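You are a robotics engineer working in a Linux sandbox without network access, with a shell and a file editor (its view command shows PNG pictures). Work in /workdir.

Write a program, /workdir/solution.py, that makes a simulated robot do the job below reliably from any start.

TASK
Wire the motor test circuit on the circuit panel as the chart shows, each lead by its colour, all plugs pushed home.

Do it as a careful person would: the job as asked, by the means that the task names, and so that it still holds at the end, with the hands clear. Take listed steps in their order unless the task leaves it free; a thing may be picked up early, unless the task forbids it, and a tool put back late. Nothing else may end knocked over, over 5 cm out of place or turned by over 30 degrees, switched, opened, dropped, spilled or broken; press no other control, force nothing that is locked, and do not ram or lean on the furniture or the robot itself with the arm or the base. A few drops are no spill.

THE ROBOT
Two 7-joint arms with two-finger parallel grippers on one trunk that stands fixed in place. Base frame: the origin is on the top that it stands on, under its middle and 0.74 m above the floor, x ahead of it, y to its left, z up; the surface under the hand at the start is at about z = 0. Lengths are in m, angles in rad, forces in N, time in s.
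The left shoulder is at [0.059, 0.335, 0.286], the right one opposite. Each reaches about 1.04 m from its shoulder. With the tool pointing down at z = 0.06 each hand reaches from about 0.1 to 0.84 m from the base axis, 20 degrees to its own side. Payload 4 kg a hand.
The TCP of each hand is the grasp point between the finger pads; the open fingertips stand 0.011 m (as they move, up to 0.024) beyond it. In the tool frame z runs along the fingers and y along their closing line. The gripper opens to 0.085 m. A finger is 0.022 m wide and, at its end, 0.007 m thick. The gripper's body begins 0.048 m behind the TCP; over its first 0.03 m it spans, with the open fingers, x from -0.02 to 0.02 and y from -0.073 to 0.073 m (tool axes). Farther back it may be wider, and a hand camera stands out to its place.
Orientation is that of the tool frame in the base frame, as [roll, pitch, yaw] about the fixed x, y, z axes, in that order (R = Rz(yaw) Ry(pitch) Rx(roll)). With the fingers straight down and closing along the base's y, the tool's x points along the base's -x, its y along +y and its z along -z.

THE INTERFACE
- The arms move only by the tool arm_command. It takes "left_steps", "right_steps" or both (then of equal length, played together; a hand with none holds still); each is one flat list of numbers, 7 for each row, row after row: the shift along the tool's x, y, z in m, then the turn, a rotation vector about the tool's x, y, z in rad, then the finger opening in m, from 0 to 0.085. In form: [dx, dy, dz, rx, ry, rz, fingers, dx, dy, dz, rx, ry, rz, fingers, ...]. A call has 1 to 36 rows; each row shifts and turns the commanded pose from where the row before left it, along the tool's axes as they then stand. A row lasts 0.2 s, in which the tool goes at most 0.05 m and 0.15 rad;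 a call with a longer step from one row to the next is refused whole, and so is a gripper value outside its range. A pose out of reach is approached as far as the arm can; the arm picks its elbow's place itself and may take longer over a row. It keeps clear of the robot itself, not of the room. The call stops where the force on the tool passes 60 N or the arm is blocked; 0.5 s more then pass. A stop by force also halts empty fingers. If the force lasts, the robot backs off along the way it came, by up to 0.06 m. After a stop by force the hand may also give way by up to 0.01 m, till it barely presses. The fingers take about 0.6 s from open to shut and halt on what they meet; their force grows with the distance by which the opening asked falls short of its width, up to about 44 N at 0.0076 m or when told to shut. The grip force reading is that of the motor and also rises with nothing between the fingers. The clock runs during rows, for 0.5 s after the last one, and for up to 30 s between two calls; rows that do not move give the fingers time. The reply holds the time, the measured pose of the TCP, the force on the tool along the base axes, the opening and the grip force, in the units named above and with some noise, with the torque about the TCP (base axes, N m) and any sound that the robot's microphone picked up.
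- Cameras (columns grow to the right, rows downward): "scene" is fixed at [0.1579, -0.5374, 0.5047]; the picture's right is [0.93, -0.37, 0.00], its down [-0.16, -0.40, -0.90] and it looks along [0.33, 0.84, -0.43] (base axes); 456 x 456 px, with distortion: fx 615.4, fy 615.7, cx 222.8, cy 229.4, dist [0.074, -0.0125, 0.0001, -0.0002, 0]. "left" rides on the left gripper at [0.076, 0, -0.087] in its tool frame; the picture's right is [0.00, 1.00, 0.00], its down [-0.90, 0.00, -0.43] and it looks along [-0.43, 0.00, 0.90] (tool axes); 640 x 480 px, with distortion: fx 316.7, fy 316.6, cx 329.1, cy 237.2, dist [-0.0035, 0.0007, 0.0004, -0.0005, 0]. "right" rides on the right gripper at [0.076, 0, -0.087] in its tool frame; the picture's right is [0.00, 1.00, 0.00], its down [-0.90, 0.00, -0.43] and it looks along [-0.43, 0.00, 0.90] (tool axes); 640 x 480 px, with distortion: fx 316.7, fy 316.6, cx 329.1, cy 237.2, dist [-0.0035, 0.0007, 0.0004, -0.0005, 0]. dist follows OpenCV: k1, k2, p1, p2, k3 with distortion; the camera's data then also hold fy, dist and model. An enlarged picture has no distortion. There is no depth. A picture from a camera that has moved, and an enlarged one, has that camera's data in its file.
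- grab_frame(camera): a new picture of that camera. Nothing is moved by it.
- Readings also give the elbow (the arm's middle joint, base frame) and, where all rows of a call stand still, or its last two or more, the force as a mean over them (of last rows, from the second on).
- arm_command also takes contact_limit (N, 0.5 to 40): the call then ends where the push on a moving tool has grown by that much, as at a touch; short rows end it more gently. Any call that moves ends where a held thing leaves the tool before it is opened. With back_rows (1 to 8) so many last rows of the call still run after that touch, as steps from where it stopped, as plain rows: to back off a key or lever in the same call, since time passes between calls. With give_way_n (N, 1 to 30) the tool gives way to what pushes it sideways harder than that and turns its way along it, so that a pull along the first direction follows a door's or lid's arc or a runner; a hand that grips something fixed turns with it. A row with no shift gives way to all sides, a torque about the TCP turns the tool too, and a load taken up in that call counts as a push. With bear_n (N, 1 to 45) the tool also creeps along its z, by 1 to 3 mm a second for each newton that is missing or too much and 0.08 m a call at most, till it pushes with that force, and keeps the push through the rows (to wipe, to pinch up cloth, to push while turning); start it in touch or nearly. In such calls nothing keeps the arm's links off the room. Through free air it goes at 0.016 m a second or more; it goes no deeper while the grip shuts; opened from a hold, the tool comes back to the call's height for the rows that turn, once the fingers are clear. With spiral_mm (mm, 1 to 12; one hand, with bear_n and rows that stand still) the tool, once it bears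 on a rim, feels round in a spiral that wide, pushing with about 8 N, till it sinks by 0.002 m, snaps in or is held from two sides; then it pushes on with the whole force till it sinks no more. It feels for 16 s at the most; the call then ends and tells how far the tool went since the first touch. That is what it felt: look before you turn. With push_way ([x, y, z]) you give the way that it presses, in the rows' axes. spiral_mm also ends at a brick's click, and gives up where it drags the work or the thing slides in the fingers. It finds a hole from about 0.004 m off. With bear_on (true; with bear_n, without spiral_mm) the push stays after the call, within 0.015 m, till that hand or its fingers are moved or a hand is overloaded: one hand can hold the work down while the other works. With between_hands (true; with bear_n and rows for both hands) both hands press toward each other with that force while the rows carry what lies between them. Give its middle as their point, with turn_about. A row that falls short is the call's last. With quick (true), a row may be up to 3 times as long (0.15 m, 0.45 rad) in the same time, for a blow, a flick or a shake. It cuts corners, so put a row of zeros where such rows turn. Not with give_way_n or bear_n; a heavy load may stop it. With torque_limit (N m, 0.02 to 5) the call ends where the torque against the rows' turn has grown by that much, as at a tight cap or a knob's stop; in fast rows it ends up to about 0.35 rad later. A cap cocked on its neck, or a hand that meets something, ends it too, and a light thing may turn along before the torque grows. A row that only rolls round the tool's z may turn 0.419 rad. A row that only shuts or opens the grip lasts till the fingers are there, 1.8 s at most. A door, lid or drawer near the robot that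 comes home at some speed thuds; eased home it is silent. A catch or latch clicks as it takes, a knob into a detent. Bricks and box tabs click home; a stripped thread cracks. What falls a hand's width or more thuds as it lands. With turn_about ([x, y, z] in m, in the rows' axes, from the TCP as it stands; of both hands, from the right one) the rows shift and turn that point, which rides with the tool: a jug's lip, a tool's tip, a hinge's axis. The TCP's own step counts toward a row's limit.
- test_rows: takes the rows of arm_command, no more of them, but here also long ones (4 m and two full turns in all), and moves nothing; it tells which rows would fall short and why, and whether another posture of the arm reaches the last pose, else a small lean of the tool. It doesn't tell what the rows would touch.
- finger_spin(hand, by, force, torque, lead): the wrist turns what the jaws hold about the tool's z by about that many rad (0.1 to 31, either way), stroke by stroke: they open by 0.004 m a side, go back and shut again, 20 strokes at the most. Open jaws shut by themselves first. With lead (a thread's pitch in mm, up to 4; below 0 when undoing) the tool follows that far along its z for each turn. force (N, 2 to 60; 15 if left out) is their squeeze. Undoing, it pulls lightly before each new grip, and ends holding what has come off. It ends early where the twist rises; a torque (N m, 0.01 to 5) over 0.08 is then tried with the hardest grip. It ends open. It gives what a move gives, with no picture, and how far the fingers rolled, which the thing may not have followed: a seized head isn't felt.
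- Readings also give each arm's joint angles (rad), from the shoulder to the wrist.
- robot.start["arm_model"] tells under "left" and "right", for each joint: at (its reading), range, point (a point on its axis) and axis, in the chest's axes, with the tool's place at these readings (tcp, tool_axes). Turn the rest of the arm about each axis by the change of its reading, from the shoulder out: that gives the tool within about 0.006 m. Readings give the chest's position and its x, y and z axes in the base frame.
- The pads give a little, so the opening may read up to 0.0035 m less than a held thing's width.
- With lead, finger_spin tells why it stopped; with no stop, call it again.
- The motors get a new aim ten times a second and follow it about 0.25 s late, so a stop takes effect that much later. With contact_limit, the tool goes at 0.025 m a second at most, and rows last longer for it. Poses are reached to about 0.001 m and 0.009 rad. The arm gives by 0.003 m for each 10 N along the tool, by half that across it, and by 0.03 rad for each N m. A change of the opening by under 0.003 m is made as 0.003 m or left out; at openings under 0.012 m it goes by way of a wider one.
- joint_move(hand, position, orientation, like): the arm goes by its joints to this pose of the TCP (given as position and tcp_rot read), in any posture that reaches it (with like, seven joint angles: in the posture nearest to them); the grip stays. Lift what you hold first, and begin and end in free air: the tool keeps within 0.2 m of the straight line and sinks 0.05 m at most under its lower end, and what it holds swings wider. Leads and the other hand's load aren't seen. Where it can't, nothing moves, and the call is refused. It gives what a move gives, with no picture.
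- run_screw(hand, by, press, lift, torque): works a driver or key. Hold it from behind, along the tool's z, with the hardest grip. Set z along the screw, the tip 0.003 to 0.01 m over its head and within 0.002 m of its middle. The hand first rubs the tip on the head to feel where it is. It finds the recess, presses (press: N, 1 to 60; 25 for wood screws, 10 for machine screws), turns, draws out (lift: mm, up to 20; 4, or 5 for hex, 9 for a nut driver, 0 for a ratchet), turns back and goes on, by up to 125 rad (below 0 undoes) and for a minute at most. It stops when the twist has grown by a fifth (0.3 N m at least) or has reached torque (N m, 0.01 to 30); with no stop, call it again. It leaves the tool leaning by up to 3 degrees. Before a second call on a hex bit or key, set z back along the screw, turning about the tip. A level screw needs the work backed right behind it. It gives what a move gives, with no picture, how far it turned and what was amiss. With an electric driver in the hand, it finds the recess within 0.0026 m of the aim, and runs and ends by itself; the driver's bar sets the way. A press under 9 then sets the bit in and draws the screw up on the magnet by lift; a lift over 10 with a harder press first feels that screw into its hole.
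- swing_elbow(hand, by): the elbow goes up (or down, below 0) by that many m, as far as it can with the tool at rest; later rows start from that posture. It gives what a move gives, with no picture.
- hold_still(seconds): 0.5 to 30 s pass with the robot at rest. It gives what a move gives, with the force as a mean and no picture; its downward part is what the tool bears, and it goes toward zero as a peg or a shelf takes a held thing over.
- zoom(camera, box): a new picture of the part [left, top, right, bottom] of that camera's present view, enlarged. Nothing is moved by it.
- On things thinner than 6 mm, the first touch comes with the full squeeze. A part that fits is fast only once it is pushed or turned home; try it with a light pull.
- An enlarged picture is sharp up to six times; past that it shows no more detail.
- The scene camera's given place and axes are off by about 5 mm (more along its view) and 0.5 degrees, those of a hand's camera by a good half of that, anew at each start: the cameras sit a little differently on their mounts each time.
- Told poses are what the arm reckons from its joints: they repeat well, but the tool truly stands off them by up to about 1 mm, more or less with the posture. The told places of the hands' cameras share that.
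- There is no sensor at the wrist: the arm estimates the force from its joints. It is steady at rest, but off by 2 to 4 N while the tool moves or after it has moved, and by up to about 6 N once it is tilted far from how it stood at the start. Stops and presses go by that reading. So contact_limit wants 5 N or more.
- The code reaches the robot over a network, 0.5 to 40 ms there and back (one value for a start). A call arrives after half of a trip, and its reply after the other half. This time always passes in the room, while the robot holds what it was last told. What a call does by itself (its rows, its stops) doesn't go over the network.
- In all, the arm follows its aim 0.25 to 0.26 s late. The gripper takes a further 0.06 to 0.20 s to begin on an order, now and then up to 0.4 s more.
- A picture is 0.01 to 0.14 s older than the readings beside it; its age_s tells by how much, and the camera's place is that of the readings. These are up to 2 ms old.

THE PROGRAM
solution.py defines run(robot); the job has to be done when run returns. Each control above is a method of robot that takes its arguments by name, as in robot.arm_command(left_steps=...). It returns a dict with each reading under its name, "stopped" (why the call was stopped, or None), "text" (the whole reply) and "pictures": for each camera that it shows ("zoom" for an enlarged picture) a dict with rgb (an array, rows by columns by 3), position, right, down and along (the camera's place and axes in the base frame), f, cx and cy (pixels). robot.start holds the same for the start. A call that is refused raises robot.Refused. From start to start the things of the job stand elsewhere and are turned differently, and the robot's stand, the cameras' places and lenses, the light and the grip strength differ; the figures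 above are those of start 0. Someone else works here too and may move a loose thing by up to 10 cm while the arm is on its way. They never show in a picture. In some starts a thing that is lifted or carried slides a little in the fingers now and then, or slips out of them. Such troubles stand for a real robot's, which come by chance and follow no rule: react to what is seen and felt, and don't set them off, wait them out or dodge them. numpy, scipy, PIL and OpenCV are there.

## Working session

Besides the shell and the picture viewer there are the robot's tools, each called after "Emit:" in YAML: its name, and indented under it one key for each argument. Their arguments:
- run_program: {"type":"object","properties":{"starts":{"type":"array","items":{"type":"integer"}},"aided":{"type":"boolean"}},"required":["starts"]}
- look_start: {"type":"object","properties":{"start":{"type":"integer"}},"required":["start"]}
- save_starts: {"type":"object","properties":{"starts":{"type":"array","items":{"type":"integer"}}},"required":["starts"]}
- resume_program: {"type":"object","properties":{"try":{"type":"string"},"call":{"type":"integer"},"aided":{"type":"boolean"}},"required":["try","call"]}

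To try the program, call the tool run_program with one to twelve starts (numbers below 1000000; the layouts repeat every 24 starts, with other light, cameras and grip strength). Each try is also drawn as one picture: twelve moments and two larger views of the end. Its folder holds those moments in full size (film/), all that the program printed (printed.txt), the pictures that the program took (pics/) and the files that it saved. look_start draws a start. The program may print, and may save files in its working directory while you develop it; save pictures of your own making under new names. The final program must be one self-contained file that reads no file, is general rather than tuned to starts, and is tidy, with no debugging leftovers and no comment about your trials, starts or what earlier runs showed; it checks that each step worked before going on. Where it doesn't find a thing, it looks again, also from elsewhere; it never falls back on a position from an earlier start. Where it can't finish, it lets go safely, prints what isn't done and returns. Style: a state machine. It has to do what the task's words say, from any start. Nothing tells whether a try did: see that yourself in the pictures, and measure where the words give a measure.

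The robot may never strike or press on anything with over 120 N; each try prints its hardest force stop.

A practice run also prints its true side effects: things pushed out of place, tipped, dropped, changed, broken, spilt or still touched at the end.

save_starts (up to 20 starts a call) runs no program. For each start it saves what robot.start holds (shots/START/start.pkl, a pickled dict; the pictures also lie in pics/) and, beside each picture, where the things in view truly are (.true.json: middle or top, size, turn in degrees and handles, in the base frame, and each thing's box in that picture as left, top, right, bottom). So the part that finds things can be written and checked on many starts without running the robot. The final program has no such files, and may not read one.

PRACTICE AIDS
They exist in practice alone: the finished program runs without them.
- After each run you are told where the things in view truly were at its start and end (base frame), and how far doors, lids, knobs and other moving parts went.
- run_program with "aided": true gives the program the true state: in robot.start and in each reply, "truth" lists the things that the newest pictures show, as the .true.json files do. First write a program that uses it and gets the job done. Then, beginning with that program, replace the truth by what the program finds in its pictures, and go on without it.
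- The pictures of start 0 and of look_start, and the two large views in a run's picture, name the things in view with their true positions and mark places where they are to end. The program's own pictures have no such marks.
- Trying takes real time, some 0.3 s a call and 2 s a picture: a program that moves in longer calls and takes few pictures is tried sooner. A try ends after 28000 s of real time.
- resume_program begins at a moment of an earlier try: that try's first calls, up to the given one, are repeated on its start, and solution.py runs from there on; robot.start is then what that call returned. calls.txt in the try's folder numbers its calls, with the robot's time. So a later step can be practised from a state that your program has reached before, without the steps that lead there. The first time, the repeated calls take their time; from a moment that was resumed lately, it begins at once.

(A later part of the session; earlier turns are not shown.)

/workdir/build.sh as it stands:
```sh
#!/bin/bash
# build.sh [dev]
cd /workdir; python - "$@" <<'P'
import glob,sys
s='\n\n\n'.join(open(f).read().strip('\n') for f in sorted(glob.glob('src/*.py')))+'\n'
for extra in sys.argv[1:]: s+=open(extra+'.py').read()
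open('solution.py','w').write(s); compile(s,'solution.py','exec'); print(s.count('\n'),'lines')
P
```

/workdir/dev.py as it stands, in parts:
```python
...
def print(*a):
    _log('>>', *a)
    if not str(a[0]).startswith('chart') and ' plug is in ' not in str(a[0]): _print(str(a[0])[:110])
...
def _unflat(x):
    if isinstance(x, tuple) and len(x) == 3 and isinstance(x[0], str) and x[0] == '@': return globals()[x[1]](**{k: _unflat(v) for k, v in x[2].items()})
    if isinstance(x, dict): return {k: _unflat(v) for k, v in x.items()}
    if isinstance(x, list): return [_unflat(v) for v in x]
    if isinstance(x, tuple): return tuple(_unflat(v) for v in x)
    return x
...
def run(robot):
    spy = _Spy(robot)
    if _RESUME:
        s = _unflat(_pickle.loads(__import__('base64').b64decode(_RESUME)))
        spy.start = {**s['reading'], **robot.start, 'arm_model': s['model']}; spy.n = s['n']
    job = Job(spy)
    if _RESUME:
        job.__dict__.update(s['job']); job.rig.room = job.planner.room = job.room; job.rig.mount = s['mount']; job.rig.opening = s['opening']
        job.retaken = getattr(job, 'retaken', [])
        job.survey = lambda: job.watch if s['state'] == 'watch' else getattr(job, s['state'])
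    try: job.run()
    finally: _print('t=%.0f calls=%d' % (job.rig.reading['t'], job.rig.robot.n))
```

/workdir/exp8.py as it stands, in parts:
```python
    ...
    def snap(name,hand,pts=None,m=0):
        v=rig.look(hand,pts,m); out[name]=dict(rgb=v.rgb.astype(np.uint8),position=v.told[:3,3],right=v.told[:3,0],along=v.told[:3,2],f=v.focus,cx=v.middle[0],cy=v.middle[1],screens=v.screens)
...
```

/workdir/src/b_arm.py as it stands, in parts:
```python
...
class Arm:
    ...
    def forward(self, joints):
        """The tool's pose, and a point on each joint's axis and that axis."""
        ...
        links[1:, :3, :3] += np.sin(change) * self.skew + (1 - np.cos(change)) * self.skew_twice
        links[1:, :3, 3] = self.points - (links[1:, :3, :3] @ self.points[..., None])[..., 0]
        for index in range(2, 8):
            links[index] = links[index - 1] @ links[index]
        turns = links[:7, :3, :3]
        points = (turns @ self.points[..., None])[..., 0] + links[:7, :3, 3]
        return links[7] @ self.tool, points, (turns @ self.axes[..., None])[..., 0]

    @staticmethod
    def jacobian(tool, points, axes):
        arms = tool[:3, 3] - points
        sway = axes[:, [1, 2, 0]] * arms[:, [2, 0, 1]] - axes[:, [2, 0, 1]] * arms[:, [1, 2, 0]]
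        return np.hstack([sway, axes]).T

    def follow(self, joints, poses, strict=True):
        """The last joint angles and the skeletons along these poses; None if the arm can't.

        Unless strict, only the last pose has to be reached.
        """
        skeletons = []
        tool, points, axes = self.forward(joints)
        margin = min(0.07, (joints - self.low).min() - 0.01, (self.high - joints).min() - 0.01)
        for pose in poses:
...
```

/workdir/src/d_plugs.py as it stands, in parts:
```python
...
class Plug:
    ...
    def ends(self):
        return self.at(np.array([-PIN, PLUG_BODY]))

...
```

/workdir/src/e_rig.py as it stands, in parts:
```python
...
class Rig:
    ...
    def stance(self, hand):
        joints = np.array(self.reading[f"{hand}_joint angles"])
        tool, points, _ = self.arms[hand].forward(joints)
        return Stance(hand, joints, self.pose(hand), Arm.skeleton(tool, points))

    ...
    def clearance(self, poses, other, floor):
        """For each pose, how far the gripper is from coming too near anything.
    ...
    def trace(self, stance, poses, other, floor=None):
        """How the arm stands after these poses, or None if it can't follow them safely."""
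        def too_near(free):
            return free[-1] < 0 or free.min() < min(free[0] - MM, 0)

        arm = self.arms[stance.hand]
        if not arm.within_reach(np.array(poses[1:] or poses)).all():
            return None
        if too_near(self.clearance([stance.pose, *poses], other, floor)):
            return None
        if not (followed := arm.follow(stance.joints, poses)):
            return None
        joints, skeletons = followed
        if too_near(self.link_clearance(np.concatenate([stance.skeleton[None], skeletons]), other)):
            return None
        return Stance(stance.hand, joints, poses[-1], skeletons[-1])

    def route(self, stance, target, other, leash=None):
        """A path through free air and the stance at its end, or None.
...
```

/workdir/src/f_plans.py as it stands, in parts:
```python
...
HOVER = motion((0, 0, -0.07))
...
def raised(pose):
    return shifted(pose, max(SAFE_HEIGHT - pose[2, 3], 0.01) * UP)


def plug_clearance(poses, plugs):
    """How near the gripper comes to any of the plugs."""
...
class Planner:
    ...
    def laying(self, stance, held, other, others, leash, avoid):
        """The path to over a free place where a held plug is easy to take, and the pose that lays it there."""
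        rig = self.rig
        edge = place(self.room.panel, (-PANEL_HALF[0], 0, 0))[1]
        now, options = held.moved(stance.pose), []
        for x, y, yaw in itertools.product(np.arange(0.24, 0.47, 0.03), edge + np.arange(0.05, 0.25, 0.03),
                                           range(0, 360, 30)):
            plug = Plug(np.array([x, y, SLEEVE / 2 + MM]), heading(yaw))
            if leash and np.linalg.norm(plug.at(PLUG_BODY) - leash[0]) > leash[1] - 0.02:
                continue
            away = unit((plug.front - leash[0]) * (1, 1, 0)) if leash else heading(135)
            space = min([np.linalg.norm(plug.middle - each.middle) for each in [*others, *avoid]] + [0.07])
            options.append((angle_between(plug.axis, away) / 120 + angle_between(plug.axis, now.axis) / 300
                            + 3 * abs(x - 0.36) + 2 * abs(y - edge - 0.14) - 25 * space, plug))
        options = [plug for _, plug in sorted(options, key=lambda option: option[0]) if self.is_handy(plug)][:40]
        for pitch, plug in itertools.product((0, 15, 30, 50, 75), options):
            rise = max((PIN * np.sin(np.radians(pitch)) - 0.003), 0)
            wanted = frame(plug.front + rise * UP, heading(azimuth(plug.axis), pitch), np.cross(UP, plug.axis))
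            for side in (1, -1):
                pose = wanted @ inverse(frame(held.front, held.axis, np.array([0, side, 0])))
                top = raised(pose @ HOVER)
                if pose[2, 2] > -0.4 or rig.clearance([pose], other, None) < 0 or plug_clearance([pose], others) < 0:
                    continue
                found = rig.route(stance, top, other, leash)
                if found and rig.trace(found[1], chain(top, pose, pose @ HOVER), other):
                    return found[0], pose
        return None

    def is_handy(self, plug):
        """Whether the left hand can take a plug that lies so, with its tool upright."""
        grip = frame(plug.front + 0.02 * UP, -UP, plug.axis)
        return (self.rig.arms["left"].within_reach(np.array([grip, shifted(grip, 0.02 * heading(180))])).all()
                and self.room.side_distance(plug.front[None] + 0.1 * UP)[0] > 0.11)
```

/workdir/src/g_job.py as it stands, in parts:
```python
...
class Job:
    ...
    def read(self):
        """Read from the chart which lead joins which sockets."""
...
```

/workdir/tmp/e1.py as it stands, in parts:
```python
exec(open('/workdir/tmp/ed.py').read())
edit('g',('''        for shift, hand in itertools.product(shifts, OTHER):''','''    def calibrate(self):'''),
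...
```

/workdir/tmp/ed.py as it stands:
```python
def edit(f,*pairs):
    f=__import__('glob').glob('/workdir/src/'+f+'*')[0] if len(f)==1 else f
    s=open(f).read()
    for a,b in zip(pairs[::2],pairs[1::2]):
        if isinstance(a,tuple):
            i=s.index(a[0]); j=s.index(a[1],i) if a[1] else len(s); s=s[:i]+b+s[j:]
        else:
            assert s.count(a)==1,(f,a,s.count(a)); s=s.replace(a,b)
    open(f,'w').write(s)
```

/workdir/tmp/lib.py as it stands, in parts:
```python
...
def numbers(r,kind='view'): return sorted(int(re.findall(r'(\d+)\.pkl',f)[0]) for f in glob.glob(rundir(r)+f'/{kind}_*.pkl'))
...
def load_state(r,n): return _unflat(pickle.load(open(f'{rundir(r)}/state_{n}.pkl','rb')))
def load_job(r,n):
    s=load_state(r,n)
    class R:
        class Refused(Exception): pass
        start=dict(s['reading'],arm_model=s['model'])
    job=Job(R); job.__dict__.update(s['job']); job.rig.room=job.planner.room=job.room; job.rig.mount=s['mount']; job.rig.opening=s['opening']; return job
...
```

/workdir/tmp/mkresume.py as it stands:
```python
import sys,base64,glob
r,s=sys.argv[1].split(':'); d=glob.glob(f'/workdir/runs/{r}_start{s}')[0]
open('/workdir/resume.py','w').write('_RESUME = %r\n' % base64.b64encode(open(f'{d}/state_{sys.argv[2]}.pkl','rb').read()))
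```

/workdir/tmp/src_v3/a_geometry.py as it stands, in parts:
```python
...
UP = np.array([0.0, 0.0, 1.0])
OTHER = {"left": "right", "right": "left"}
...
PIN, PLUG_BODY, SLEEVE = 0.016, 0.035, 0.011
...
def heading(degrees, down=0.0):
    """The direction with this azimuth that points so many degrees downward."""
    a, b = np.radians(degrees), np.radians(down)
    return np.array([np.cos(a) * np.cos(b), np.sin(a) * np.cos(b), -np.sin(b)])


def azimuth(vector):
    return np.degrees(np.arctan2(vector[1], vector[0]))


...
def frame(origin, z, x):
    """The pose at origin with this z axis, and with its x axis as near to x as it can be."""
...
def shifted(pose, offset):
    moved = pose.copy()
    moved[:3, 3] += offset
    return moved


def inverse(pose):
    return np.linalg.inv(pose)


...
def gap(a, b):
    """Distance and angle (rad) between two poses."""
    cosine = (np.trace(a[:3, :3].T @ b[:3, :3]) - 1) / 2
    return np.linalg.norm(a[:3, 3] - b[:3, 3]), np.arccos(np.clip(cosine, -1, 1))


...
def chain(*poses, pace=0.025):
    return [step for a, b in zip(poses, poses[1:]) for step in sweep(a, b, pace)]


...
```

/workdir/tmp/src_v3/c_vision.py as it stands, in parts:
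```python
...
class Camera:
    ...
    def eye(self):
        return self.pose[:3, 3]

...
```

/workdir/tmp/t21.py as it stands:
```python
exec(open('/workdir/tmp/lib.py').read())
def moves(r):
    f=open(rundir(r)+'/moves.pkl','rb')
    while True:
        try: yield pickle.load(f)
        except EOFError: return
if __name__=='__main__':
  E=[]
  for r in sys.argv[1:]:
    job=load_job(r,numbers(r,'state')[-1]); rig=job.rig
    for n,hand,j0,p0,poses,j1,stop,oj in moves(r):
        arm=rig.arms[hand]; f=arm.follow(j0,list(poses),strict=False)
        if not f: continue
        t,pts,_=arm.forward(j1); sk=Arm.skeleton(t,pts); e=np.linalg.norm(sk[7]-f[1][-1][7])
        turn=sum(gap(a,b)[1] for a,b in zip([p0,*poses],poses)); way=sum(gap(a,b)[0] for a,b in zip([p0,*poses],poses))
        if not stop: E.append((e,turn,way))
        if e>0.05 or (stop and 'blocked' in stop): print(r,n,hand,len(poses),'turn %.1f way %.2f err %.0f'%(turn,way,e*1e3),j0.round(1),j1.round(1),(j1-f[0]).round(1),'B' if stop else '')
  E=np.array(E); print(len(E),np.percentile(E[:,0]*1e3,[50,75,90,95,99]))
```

```bash
cd /workdir; export OMP_NUM_THREADS=1 OPENBLAS_NUM_THREADS=1; cat > tmp/t22.py <<'P'
__name__='x'; exec(open('/workdir/tmp/t21.py').read())
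D=[]
for r in '015:4 015:8 015:10 015:11 015:14 015:15'.split():
    job=load_job(r,numbers(r,'state')[-1]); M=[m for m in moves(r)]
    print(r,len(M),'flipped',{h:sum(m[5][5]<0.2 for m in M if m[1]==h) for h in OTHER},'first',[(m[0],m[1]) for m in M if m[5][5]<0.2][:1],'blocked',[(m[0],m[2].round(1),m[5].round(1)) for m in M if m[6] and 'blocked' in m[6]])
    D+=[(job.rig.arms[m[1]],m) for m in M if not m[6] and m[0]<520 and gap(m[3],m[4][-1])@np.array([1,0.2])>0.15]
print(len(D),D[0][0].low,D[0][0].high)
def sim(arm,j,p0,poses,W,k,lam,sub=1,kl=0):
    mid=(arm.low+arm.high)/2; half=(arm.high-arm.low)/2
    tool,pts,ax=arm.forward(j)
    for pose in poses:
        for it in range(2):
            e=np.r_[pose[:3,3]-tool[:3,3],cv2.Rodrigues(pose[:3,:3]@tool[:3,:3].T)[0].ravel()]
            J=arm.jacobian(tool,pts,ax); P=(W[:,None]*J.T)@np.linalg.inv((J*W)@J.T+lam*np.eye(6))
            u=(j-mid)/half; g=-k*u-kl*np.sign(u)*np.maximum(np.abs(u)-0.7,0)
            j=j+P@e+(it==0)*(g-P@J@g); tool,pts,ax=arm.forward(j)
    return pts[3]
def score(*a,**k):
    E=np.array([np.linalg.norm(sim(arm,m[2],m[3],m[4],*a,**k)-arm.forward(m[5])[1][3]) for arm,m in D])*1e3
    return np.percentile(E,[50,75,90,97]).round(1),E.mean().round(1)
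one=np.ones(7)
print('base',score(one,0,1e-5))
for k in (0.005,0.02): print('k',k,score(one,k,1e-5))
for kl in (0.05,0.2): print('kl',kl,score(one,0,1e-5,kl=kl))
for i in range(7):
    W=one.copy(); W[i]=1.5; print('W',i,score(W,0,1e-5))
P
python tmp/t22.py | sed 's/  */ /g'
```

```text
015:4 272 flipped {'left': np.int64(1), 'right': np.int64(5)} first [(314, 'right')] blocked [(694, array([-2. , 0.4, -2. , 2.4, -0. , 1. , 2.7]), array([-2.8, -0.6, -1.4, 2.1, -0.4, 1.2, -1.4]))]
015:8 163 flipped {'left': np.int64(1), 'right': np.int64(3)} first [(118, 'left')] blocked []
015:10 154 flipped {'left': np.int64(4), 'right': np.int64(3)} first [(35, 'left')] blocked []
015:11 562 flipped {'left': np.int64(0), 'right': np.int64(200)} first [(180, 'right')] blocked []
015:14 149 flipped {'left': np.int64(2), 'right': np.int64(8)} first [(37, 'left')] blocked []
015:15 186 flipped {'left': np.int64(1), 'right': np.int64(9)} first [(147, 'right')] blocked []
590 [-3.054 -2.199 -3.054 0.035 -3.054 -2.042 -3.054] [3.054 2.199 3.054 2.531 3.054 2.042 3.054]
base (array([ 2.6, 5. , 18.9, 45.5]), np.float64(6.9))
k 0.005 (array([ 2.8, 6.6, 19.3, 44.1]), np.float64(7.3))
k 0.02 (array([ 5.4, 12.9, 24.2, 45. ]), np.float64(10.3))
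kl 0.05 (array([ 2.7, 5.3, 17.4, 40.3]), np.float64(6.7))
kl 0.2 (array([ 2.8, 7.3, 18.9, 40.8]), np.float64(7.6))
W 0 (array([ 5.2, 10.8, 20.2, 40.4]), np.float64(9.2))
W 1 (array([ 2.6, 5.6, 20.4, 47.9]), np.float64(7.4))
W 2 (array([ 6.5, 14.2, 29.8, 49.3]), np.float64(11.7))
W 3 (array([ 2.6, 5.1, 19.2, 45.7]), np.float64(7.0))
W 4 (array([ 4.4, 11.1, 23.3, 48.7]), np.float64(9.5))
W 5 (array([ 2.8, 6.6, 22.3, 47.1]), np.float64(7.7))
W 6 (array([ 7.8, 19.4, 39.1, 69.5]), np.float64(15.6))
```

```bash
cd /workdir; export OMP_NUM_THREADS=1 OPENBLAS_NUM_THREADS=1; cat > tmp/t23.py <<'P'
__name__='x'; exec(open('/workdir/tmp/t21.py').read())
for r in sys.argv[1:]:
    job=load_job(r,numbers(r,'state')[-1]); S=numbers(r,'state'); k=0
    for n,hand,j0,p0,poses,j1,stop,oj in moves(r):
        if (abs(j1[4])>2.0)!=(abs(j0[4])>2.0) and k<7:
            f=job.rig.arms[hand].follow(j0,list(poses),strict=False); k+=1
            print(r,n,hand[0],load_state(r,max(s for s in S if s<n))['state'],j0[4:6].round(1),j1[4:6].round(1),f and f[0][4:6].round(1))
P
python tmp/t23.py 015:4 015:8 015:10 015:11 015:14 015:15 | sed 's/  */ /g'
```

```text
015:8 33 r watch [0.2 1.1] [-2.2 0.7] [-2.3 0.6]
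015:8 43 r hand_over [-2.2 0.7] [-1.2 1. ] [-1.2 0.9]
015:10 85 l insert [-0.5 1. ] [-2.3 0.5] [-2.4 0.5]
015:10 103 l watch [-2.3 0.5] [-0. 1.4] [-0. 1.4]
015:11 396 r hand_over [0. 1.] [-2.5 0.4] [-2.5 0.4]
015:11 447 r watch [-2.5 -0.7] [-1.8 -1. ] [-1.8 -1. ]
015:11 452 r watch [-1.9 -0.8] [-2.7 -1.3] [-2.7 -1.3]
015:11 507 r watch [-2.9 -1. ] [-1.9 -0.5] [-2.1 -0.4]
015:11 517 r watch [-2.7 -1.3] [-2. -0.3] [-2.2 -0.2]
015:11 531 r watch [-2.7 -1.8] [-1.6 -0.8] [-1.7 -0.4]
015:11 598 r watch [-2.9 -1. ] [-2. -0.5] [-2.2 -0.3]
015:14 31 r watch [0.2 1.1] [-2.2 0.7] [-2.3 0.6]
015:14 41 r hand_over [-2.2 0.7] [-1.4 0.7] [-1.4 0.6]
```

```bash
cd /workdir; python - <<'P'
exec(open('tmp/ed.py').read())
edit('b', '''    @staticmethod
    def skeleton(tool, points):''', '''    @staticmethod
    def is_flipped(joints):
        """Whether the wrist is rolled round and bent backward, which leaves it little range."""
        return abs(joints[4]) > 1.6 and joints[5] < 0.1

    @staticmethod
    def skeleton(tool, points):''')
edit('e', '''        joints, skeletons = followed
''', '''        joints, skeletons = followed
        if arm.is_flipped(joints) and not arm.is_flipped(stance.joints):
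            return None
''')
edit('dev.py', "s = _unflat(_pickle.loads(__import__('base64').b64decode(_RESUME)))",
 "s = min((_unflat(_pickle.loads(__import__('base64').b64decode(x))) for x in _RESUME), key=lambda s: abs(s['reading']['t'] - robot.start['t']))")
open('tmp/mkresume.py','w').write('''import sys,base64,glob
out=[]
for a in sys.argv[1:]:
    r,s,n=a.split(':'); d=glob.glob(f'/workdir/runs/{r}_start{s}')[0]
    out.append(base64.b64encode(open(f'{d}/state_{n}.pkl','rb').read()))
open('/workdir/resume.py','w').write('_RESUME = %r\\n' % out)
''')
P
python tmp/mkresume.py 015:11:415 015:8:219 015:4:58; ./build.sh dev resume
```

```text
2318 lines
```

Emit:
resume_program:
  try: "runs/015_start11"
  call: 415
  aided: true

```text
start 11: the program ran to its end; ended at 1241 s after 140 calls; force stops 0; side effects: none; picture: runs/019_start11/film.png
truly, at the start (base frame, m): red patch lead middle [0.346, 0.35, 0.002]; red plug middle [0.237, 0.331, 0.006], turned -72.0 degrees; red plug middle [0.247, 0.299, 0.006], turned -72.0 degrees; yellow patch lead middle [0.467, 0.297, 0.002]; yellow plug middle [0.358, 0.276, 0.006], turned -70.0 degrees; yellow plug middle [0.369, 0.244, 0.006], turned -70.0 degrees; blue patch lead middle [0.357, 0.207, 0.002]; blue plug middle [0.248, 0.195, 0.006], turned -75.0 degrees; blue plug middle [0.256, 0.162, 0.006], turned -75.0 degrees; green patch lead middle [0.438, 0.13, 0.002]; green plug middle [0.328, 0.141, 0.006], turned -87.0 degrees; green plug middle [0.33, 0.107, 0.006], turned -87.0 degrees; circuit panel middle [0.225, -0.079, 0.028], turned -103.0 degrees; wiring chart middle [0.542, -0.206, 0.133], turned -91.0 degrees
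truly, at the end (base frame, m): red patch lead middle [0.306, -0.066, 0.069]; red plug middle [0.279, 0.014, 0.05], turned -149.0 degrees; red plug middle [0.252, -0.103, 0.05], turned -94.0 degrees; yellow patch lead middle [0.232, -0.026, 0.084]; yellow plug middle [0.17, -0.05, 0.05], turned 117.0 degrees; yellow plug middle [0.259, -0.07, 0.05], turned -5.0 degrees; blue patch lead middle [0.199, -0.104, 0.07]; blue plug middle [0.151, -0.133, 0.05], turned -66.0 degrees; blue plug middle [0.162, -0.083, 0.05], turned 62.0 degrees; green patch lead middle [0.167, -0.059, 0.08]; green plug middle [0.143, -0.166, 0.05], turned 152.0 degrees; green plug middle [0.271, -0.019, 0.05], turned 68.0 degrees; circuit panel middle [0.225, -0.08, 0.028], turned -103.0 degrees; wiring chart middle [0.542, -0.206, 0.133], turned -91.0 degrees
hand_over: the hands cannot meet
hand_over: the hands cannot meet
insert: the yellow plug did not go into METER +
done: all plugs are home
t=1241 calls=555
```

Emit:
resume_program:
  try: "runs/015_start8"
  call: 219
  aided: true

```text
start 8: the program ran to its end; ended at 603 s after 156 calls; force stops 0; side effects: none; picture: runs/020_start8/film.png
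truly, at the start (base frame, m): red patch lead middle [0.514, 0.585, 0.002]; red plug middle [0.412, 0.626, 0.006], turned -103.0 degrees; red plug middle [0.404, 0.593, 0.006], turned -103.0 degrees; yellow patch lead middle [0.439, 0.469, 0.004]; yellow plug middle [0.356, 0.544, 0.006], turned -124.0 degrees; yellow plug middle [0.341, 0.515, 0.006], turned -126.0 degrees; blue patch lead middle [0.447, 0.509, 0.003]; blue plug middle [0.352, 0.458, 0.006], turned -50.0 degrees; blue plug middle [0.369, 0.429, 0.006], turned -53.0 degrees; green patch lead middle [0.364, 0.343, 0.002]; green plug middle [0.273, 0.406, 0.006], turned -116.0 degrees; green plug middle [0.258, 0.375, 0.006], turned -116.0 degrees; wiring chart middle [0.607, 0.049, 0.133], turned -91.0 degrees; circuit panel middle [0.298, 0.164, 0.028], turned -100.0 degrees
truly, at the end (base frame, m): red patch lead middle [0.385, 0.194, 0.109]; red plug middle [0.326, 0.143, 0.05], turned 104.0 degrees; red plug middle [0.346, 0.261, 0.05], turned -83.0 degrees; yellow patch lead middle [0.282, 0.215, 0.069]; yellow plug middle [0.241, 0.192, 0.05], turned 36.0 degrees; yellow plug middle [0.331, 0.176, 0.05], turned -43.0 degrees; blue patch lead middle [0.171, 0.15, 0.105]; blue plug middle [0.235, 0.158, 0.05], turned 64.0 degrees; blue plug middle [0.226, 0.107, 0.05], turned 139.0 degrees; green patch lead middle [0.261, 0.177, 0.067]; green plug middle [0.22, 0.073, 0.05], turned -157.0 degrees; green plug middle [0.34, 0.227, 0.05], turned -84.0 degrees; circuit panel middle [0.298, 0.165, 0.028], turned -100.0 degrees; wiring chart middle [0.607, 0.049, 0.133], turned -91.0 degrees
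done: all plugs are home
t=603 calls=375
```

```bash
cd /workdir; export OMP_NUM_THREADS=1 OPENBLAS_NUM_THREADS=1; cat > tmp/lg.sh <<'P'
#!/bin/bash
# lg.sh run:start [from to]
d=/workdir/runs/${1%%:*}_start${1##*:}
awk -v a=${2:-0} -v b=${3:-99999} '/^[A-Z_]+ #/{n=substr($2,2)+0} n>=a&&n<=b' $d/log.txt | sed -e 's/arm_command: stopped in row [0-9]* (\(.\)[a-z]* hand): /\1:/; s/the [a-z]* tool went since the first touch: //; s/it sank and bears again[^[]*/sank /; s/the force on the tool changed */touch /; s/  */ /g' | grep -v "touch \[\]$\|^ panel \[\|feel True\|plug is in\|make room\|>> chart" | sed -e 's/held \[[^]]*\] ang \([0-9-]*\) moved \[[^]]*\] /held a\1 d/; s/ w 1[01]\.[0-9]//; s/ tilt [0-9\/]*//; s/probe [^ ]* [^ ]* /p/; s/ F \[[^]]*\]//; s/#[0-9]* .:sank .*snap.*/snap/; s/meet \[[^]]*\]/meet/; s/ {.*}//; s/array//' | awk '/^[A-Z_]+ #/{printf "\n%s", $1 $2; next}{printf " |%s", $0}' | grep -v "^PICK#[0-9]* *|* *$\|^LET_STAND#[0-9]*$\|^RECOVER#[0-9]*$" | cut -c1-${W:-420}; echo
P
tmp/lg.sh 019:11; W=600 tmp/lg.sh 020:8 | grep "INSERT\|INSP"
```

```text
WATCH#415 | yellow METER + [0.19 0.094 0.006] az 154 el 0 m 0.31 ('right', 1, 0, 8, 0, 0.007) True
APPROACH#419 | [0.19 0.096 0.006] az 154 el 0 m 0.51 err [ 1. 0.7 -0.5]
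HAND_OVER#425 | meet (0, 20) | held a90 d0 m 0.61 err [0.1 1.4 0. ] |>> hand_over: the hands cannot meet
RECOVER#432 | panel? [225.4 -79.4] -102.7
LAY_DOWN#437
WATCH#442 | no view left | yellow METER + [0.302 0.192 0.005] az 123 el -13 m 0.62 ('left', -1, 20, 0, 0, 0.012) False | cpu 7
APPROACH#447 | [0.303 0.191 0.006] az 123 el -15 m 0.60 err [ 0.7 -0.4 1.1]
LAY_DOWN#453
WATCH#457 | yellow METER + [0.357 0.17 0.005] az 51 el -13 m 0.59 ('left', 1, 10, 0, 0, 0.007) True
APPROACH#463 | [0.357 0.169 0.005] az 52 el -14 m 0.56 err [-0.4 -0.1 0.8]
HAND_OVER#469 |>> hand_over: the hands cannot meet
RECOVER#470 | panel? [225.4 -79.3] -102.7 | no view right | panel? [225.4 -79.3] -102.7
LAY_DOWN#475
WATCH#479 | yellow METER + [0.36 0.113 0.009] az 64 el -31 m 0.58 ('left', 1, 20, 0, 0, 0.007) True
APPROACH#484 | [0.36 0.114 0.009] az 64 el -31 m 0.56 err [-0.1 0.2 0.2]
HAND_OVER#490 | meet (-60, 10) | held a72 d2 m 0.54 err [ 0.8 -1.1 0.3]
INSERT#500 |>> insert: the yellow plug did not go into METER +
RECOVER#501 | panel? [225.4 -79.3] -102.7 | no view left
LAY_DOWN#505 | #508 arm_command: ['heard: thud'] | cpu 6
WATCH#508 | yellow METER + [0.345 0.131 0.006] az 56 el 0 m 0.63 ('left', 1, 0, 0, 0, 0.007) True
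APPROACH#514 | [0.346 0.131 0.006] az 57 el 0 m 0.62 err [-0.7 -0. -0.5]
HAND_OVER#521 | meet (0, 20) | held a88 d2 m 0.75 err [ 0.3 -1.3 0.2]
INSERT#531 | held a20 d0 m 0.69 err [-0.6 -0.7 -0.1] | p12.4 | snap | home True [-0.3 0.3 0.4]
WATCH#542 | yellow METER + [0.346 0.131 0.006] az 57 el 0 m 0.62 ('left', 1, 0, 0, 0, 0.007) True
INSPECT#542 | stands green 1.0 | stands green 0.5 | stands blue 0.5 | stands blue 4.5 | stands yellow 1.5 | stands red -1.5 | stands red 1.5 | stands yellow 1.5
WATCH#553 | yellow METER + [0.346 0.131 0.006] az 57 el 0 m 0.62 ('left', 1, 0, 0, 0, 0.007) True |>> done: all plugs are home

INSERT#219 | panel? [297.9 164.6] -99.7 | held a19 d1 m 0.58 err [ 0.5 -0.4 0.6] | cord (([-0.707, 0.707, -0. ]), np.float64(0.0)) | stroke | panel? [297.9 163.8] -99.6 | held a19 d0 m 0.60 err [-0.4 0. 1. ] | cord (([-0.707, 0.707, -0. ]), np.float64(0.006)) | stroke | panel? [297.8 163.8] -99.7 | held a19 d0 m 0.62 err [ 0.2 -0.4 0.5] | cord (([-0.707, 0.707, -0. ]), np.float64(0.007)) | stroke | panel? [297.9 164. ] -99.7 | held a18 d1 m 0.65 err [0.7 0.2 0.4] | p12.9 | #267 r:sank ['[0.0014, 0.0005, -0.0086]'] | #268 arm_command: ['heard: snap'] | home True [-0.2 1.5 2.5] | #269 arm_comman
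INSERT#316 | held a22 d2 m 0.72 err [0.4 0.5 0.3] | p15.6 | p12.6 | snap | home True [ 0.1 -0. 0.4]
INSERT#350 | held a14 d1 m 0.77 err [-0.2 0. 1.1] | p12.5 | snap | home True [ 0.5 -0.1 1. ]
INSPECT#362 | stands green 1.0 | stands green 2.0 | stands blue 0.5 | stands blue 4.5 | stands yellow 1.0 | stands yellow 0.5 | stands red -2.0 | stands red 1.0
```

```bash
cd /workdir; export OMP_NUM_THREADS=1 OPENBLAS_NUM_THREADS=1; W=1500 tmp/lg.sh 020:8 219 219 | cut -c560-; cat tmp/t12.py; python - <<'P'
exec(open('/workdir/tmp/lib.py').read())
for n in (415,425,432,442,457,469,479,490,500,505,508,521,531):
    j=load_job('019:11',n); r=j.rig
    print(n,load_state('019:11',n)['state'][:6],j.holder,*[(r.stance(h).joints.round(1),r.pose(h)[:3,3].round(2)) for h in OTHER])
P
```

```text
ome True [-0.2 1.5 2.5] | #269 arm_command: ['heard: pop'] | held not seen | held a18 d0 m 0.64 err [ 0.2 -0.5 0.9] | stroke | p15.0 | p17.0 | p12.1 | snap | home True [-0.3 0.6 1.1] | cpu 10

exec(open('/workdir/tmp/lib.py').read())
for a in sys.argv[1:]:
    r,st=a.split('@'); job=load_job(r,int(st)); rig=job.rig; P=job.planner; e=job.errand; h=job.holder; s=rig.stance(h); o=rig.stance(OTHER[h])
    print(a,h,e.socket,job.room.socket(e.socket),'joints',s.joints,'pose',s.pose[:3,3],'other',o.pose[:3,3],'held',job.held.front,job.held.axis)
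    for cam in range(0,360,30):
        top,home=(P.upright(job.held,e.socket,x,cam) for x in (0.075,0)); out=[]
        out.append('reach %d'%rig.arms[h].within_reach(home)); out.append('plugs %.3f'%plug_clearance([home],job.standing)); out.append('clear %.3f %.3f'%tuple(rig.clearance([top,home],None,None)))
        for lw in (False,True):
            f=rig.arms[h].follow(s.joints,sweep(s.pose,top,0.04,lw),strict=False)
            out.append('-' if not f else 'q %s lc %.3f/%.3f'%(f[0].round(1),rig.link_clearance(f[1][-1:],None)[0],rig.link_clearance(f[1][-1:],o)[0]))
        for oo in (o,None):
            f=rig.route(s,top,oo,job.leash(e.colour)); out.append('route %d%d'%(bool(f),bool(f and rig.trace(f[1],chain(top,home,home@HOVER),oo))))
        print('  ',cam,*out)
print(rig.arms['right'].low,rig.arms['right'].high)
415 watch None (array([ 0.4,  0.4,  0.1,  2.1, -1.1,  1. , -1.6]), array([ 0.31, -0.02,  0.22])) (array([ 1. ,  0.2, -0.4,  2.3, -2.5, -0.8, -2.2]), array([ 0.2 , -0.09,  0.16]))
425 hand_o right (array([ 0.8,  0.2,  0.2,  1.5,  0.1,  1.6, -2.2]), array([0.36, 0.14, 0.35])) (array([ 0.9,  0.7, -0.5,  1.5, -2.8, -1.2, -2. ]), array([0.19, 0.11, 0.16]))
432 recove right (array([-0.6, -0.4, -0.3,  1.8, -0.1,  1.8,  2. ]), array([0.2 , 0.34, 0.42])) (array([ 0.1,  0.2, -0.7,  2.4, -1.9, -0.2, -0.5]), array([ 0.35, -0.04,  0.19]))
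442 watch None (array([-0.7, -0.4, -0.3,  2.1, -0.1,  1.5,  2. ]), array([0.2 , 0.34, 0.32])) (array([ 1. ,  0.8, -0.3,  1.2, -2.9, -1.2, -2.9]), array([0.3 , 0.2 , 0.16]))
457 watch None (array([-1.8, -0.5, -2.1,  2. , -0.4,  0.9,  2. ]), array([0.34, 0.14, 0.16])) (array([ 0.3,  0.4, -1.3,  2.4, -1.4, -0.7,  1.1]), array([0.23, 0.07, 0.21]))
469 hand_o left (array([-2. , -0.5, -2. ,  2. , -0.6,  1. , -0.6]), array([0.36, 0.18, 0.16])) (array([ 0.5,  0.3, -0.9,  2.4, -1.3, -0.5,  1. ]), array([0.23, 0.06, 0.21]))
479 watch None (array([-1.8, -0.5, -2.2,  1.9, -0.3,  0.9, -1.3]), array([0.36, 0.11, 0.16])) (array([ 0.5,  0.3, -0.9,  2.4, -1.3, -0.5,  1. ]), array([0.23, 0.07, 0.21]))
490 hand_o left (array([-2.2, -0.4, -2.4,  2. , -0.6,  1. , -0.9]), array([0.37, 0.13, 0.16])) (array([ 0.5,  0.3, -0.9,  2.4, -1.3, -0.5,  1. ]), array([0.23, 0.06, 0.21]))
500 insert right (array([-2.5, -0.5, -2.4,  1.6, -0.5,  1.6, -0.9]), array([0.39, 0.16, 0.25])) (array([ 0.5,  0.4, -0.6,  2.2, -1.1, -0.3,  2.1]), array([0.35, 0.11, 0.2 ]))
505 lay_do right (array([-2.5, -0.6, -2.2,  1.6, -0.5,  1.2, -1.2]), array([0.52, 0.27, 0.22])) (array([ 0.5,  0.4, -0.6,  2.2, -1.1, -0.3,  2.1]), array([0.35, 0.11, 0.2 ]))
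508 watch None (array([-2.5, -0.6, -2.2,  1.6, -0.5,  1.2, -1.2]), array([0.52, 0.27, 0.22])) (array([ 0.5,  0.5, -0.7,  2.2, -1. , -0.4,  2. ]), array([0.35, 0.11, 0.17]))
521 hand_o left (array([-2.1, -0.4, -2.5,  2. , -0.3,  0.8, -1.2]), array([0.35, 0.13, 0.16])) (array([-0.1,  0.1, -0.1,  2.1,  0. ,  1. ,  1.6]), array([ 0.36, -0.33,  0.22]))
531 insert right (array([-2.2, -0. , -2.4,  2.1, -0.6,  1. , -1.4]), array([0.32, 0.13, 0.25])) (array([ 0.2,  0.4, -0.5,  2.2, -1.3,  0.4,  2.1]), array([0.32, 0.06, 0.19]))
```

```bash
cd /workdir; python - <<'P'
exec(open('tmp/ed.py').read())
edit('f', ('        for pitch, plug in itertools.product((0, 15, 30, 50, 75), options):', '    def is_handy('), '''        poses = []
        for pitch, plug, side in itertools.product((0, 15, 30, 50, 75), options, (1, -1)):
            rise = max((PIN * np.sin(np.radians(pitch)) - 0.003), 0)
            wanted = frame(plug.front + rise * UP, heading(azimuth(plug.axis), pitch), np.cross(UP, plug.axis))
            poses.append(wanted @ inverse(frame(held.front, held.axis, np.array([0, side, 0]))))
        lowest = now.ends[now.ends[:, 2].argmin()]
        poses += [shifted(stance.pose, plug.front + rise * UP - lowest) for rise in (0, 0.02) for plug in options]
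        for pose in poses:
            if pose[2, 2] > -0.4 or rig.clearance([pose], other, None) < 0 or plug_clearance([pose], others) < 0:
                continue
            top = raised(pose @ HOVER)
            found = rig.route(stance, top, other, leash)
            if found and rig.trace(found[1], chain(top, pose, pose @ HOVER), other):
                return found[0], pose
        return None

''')
P
./build.sh dev
```

```text
2320 lines
```

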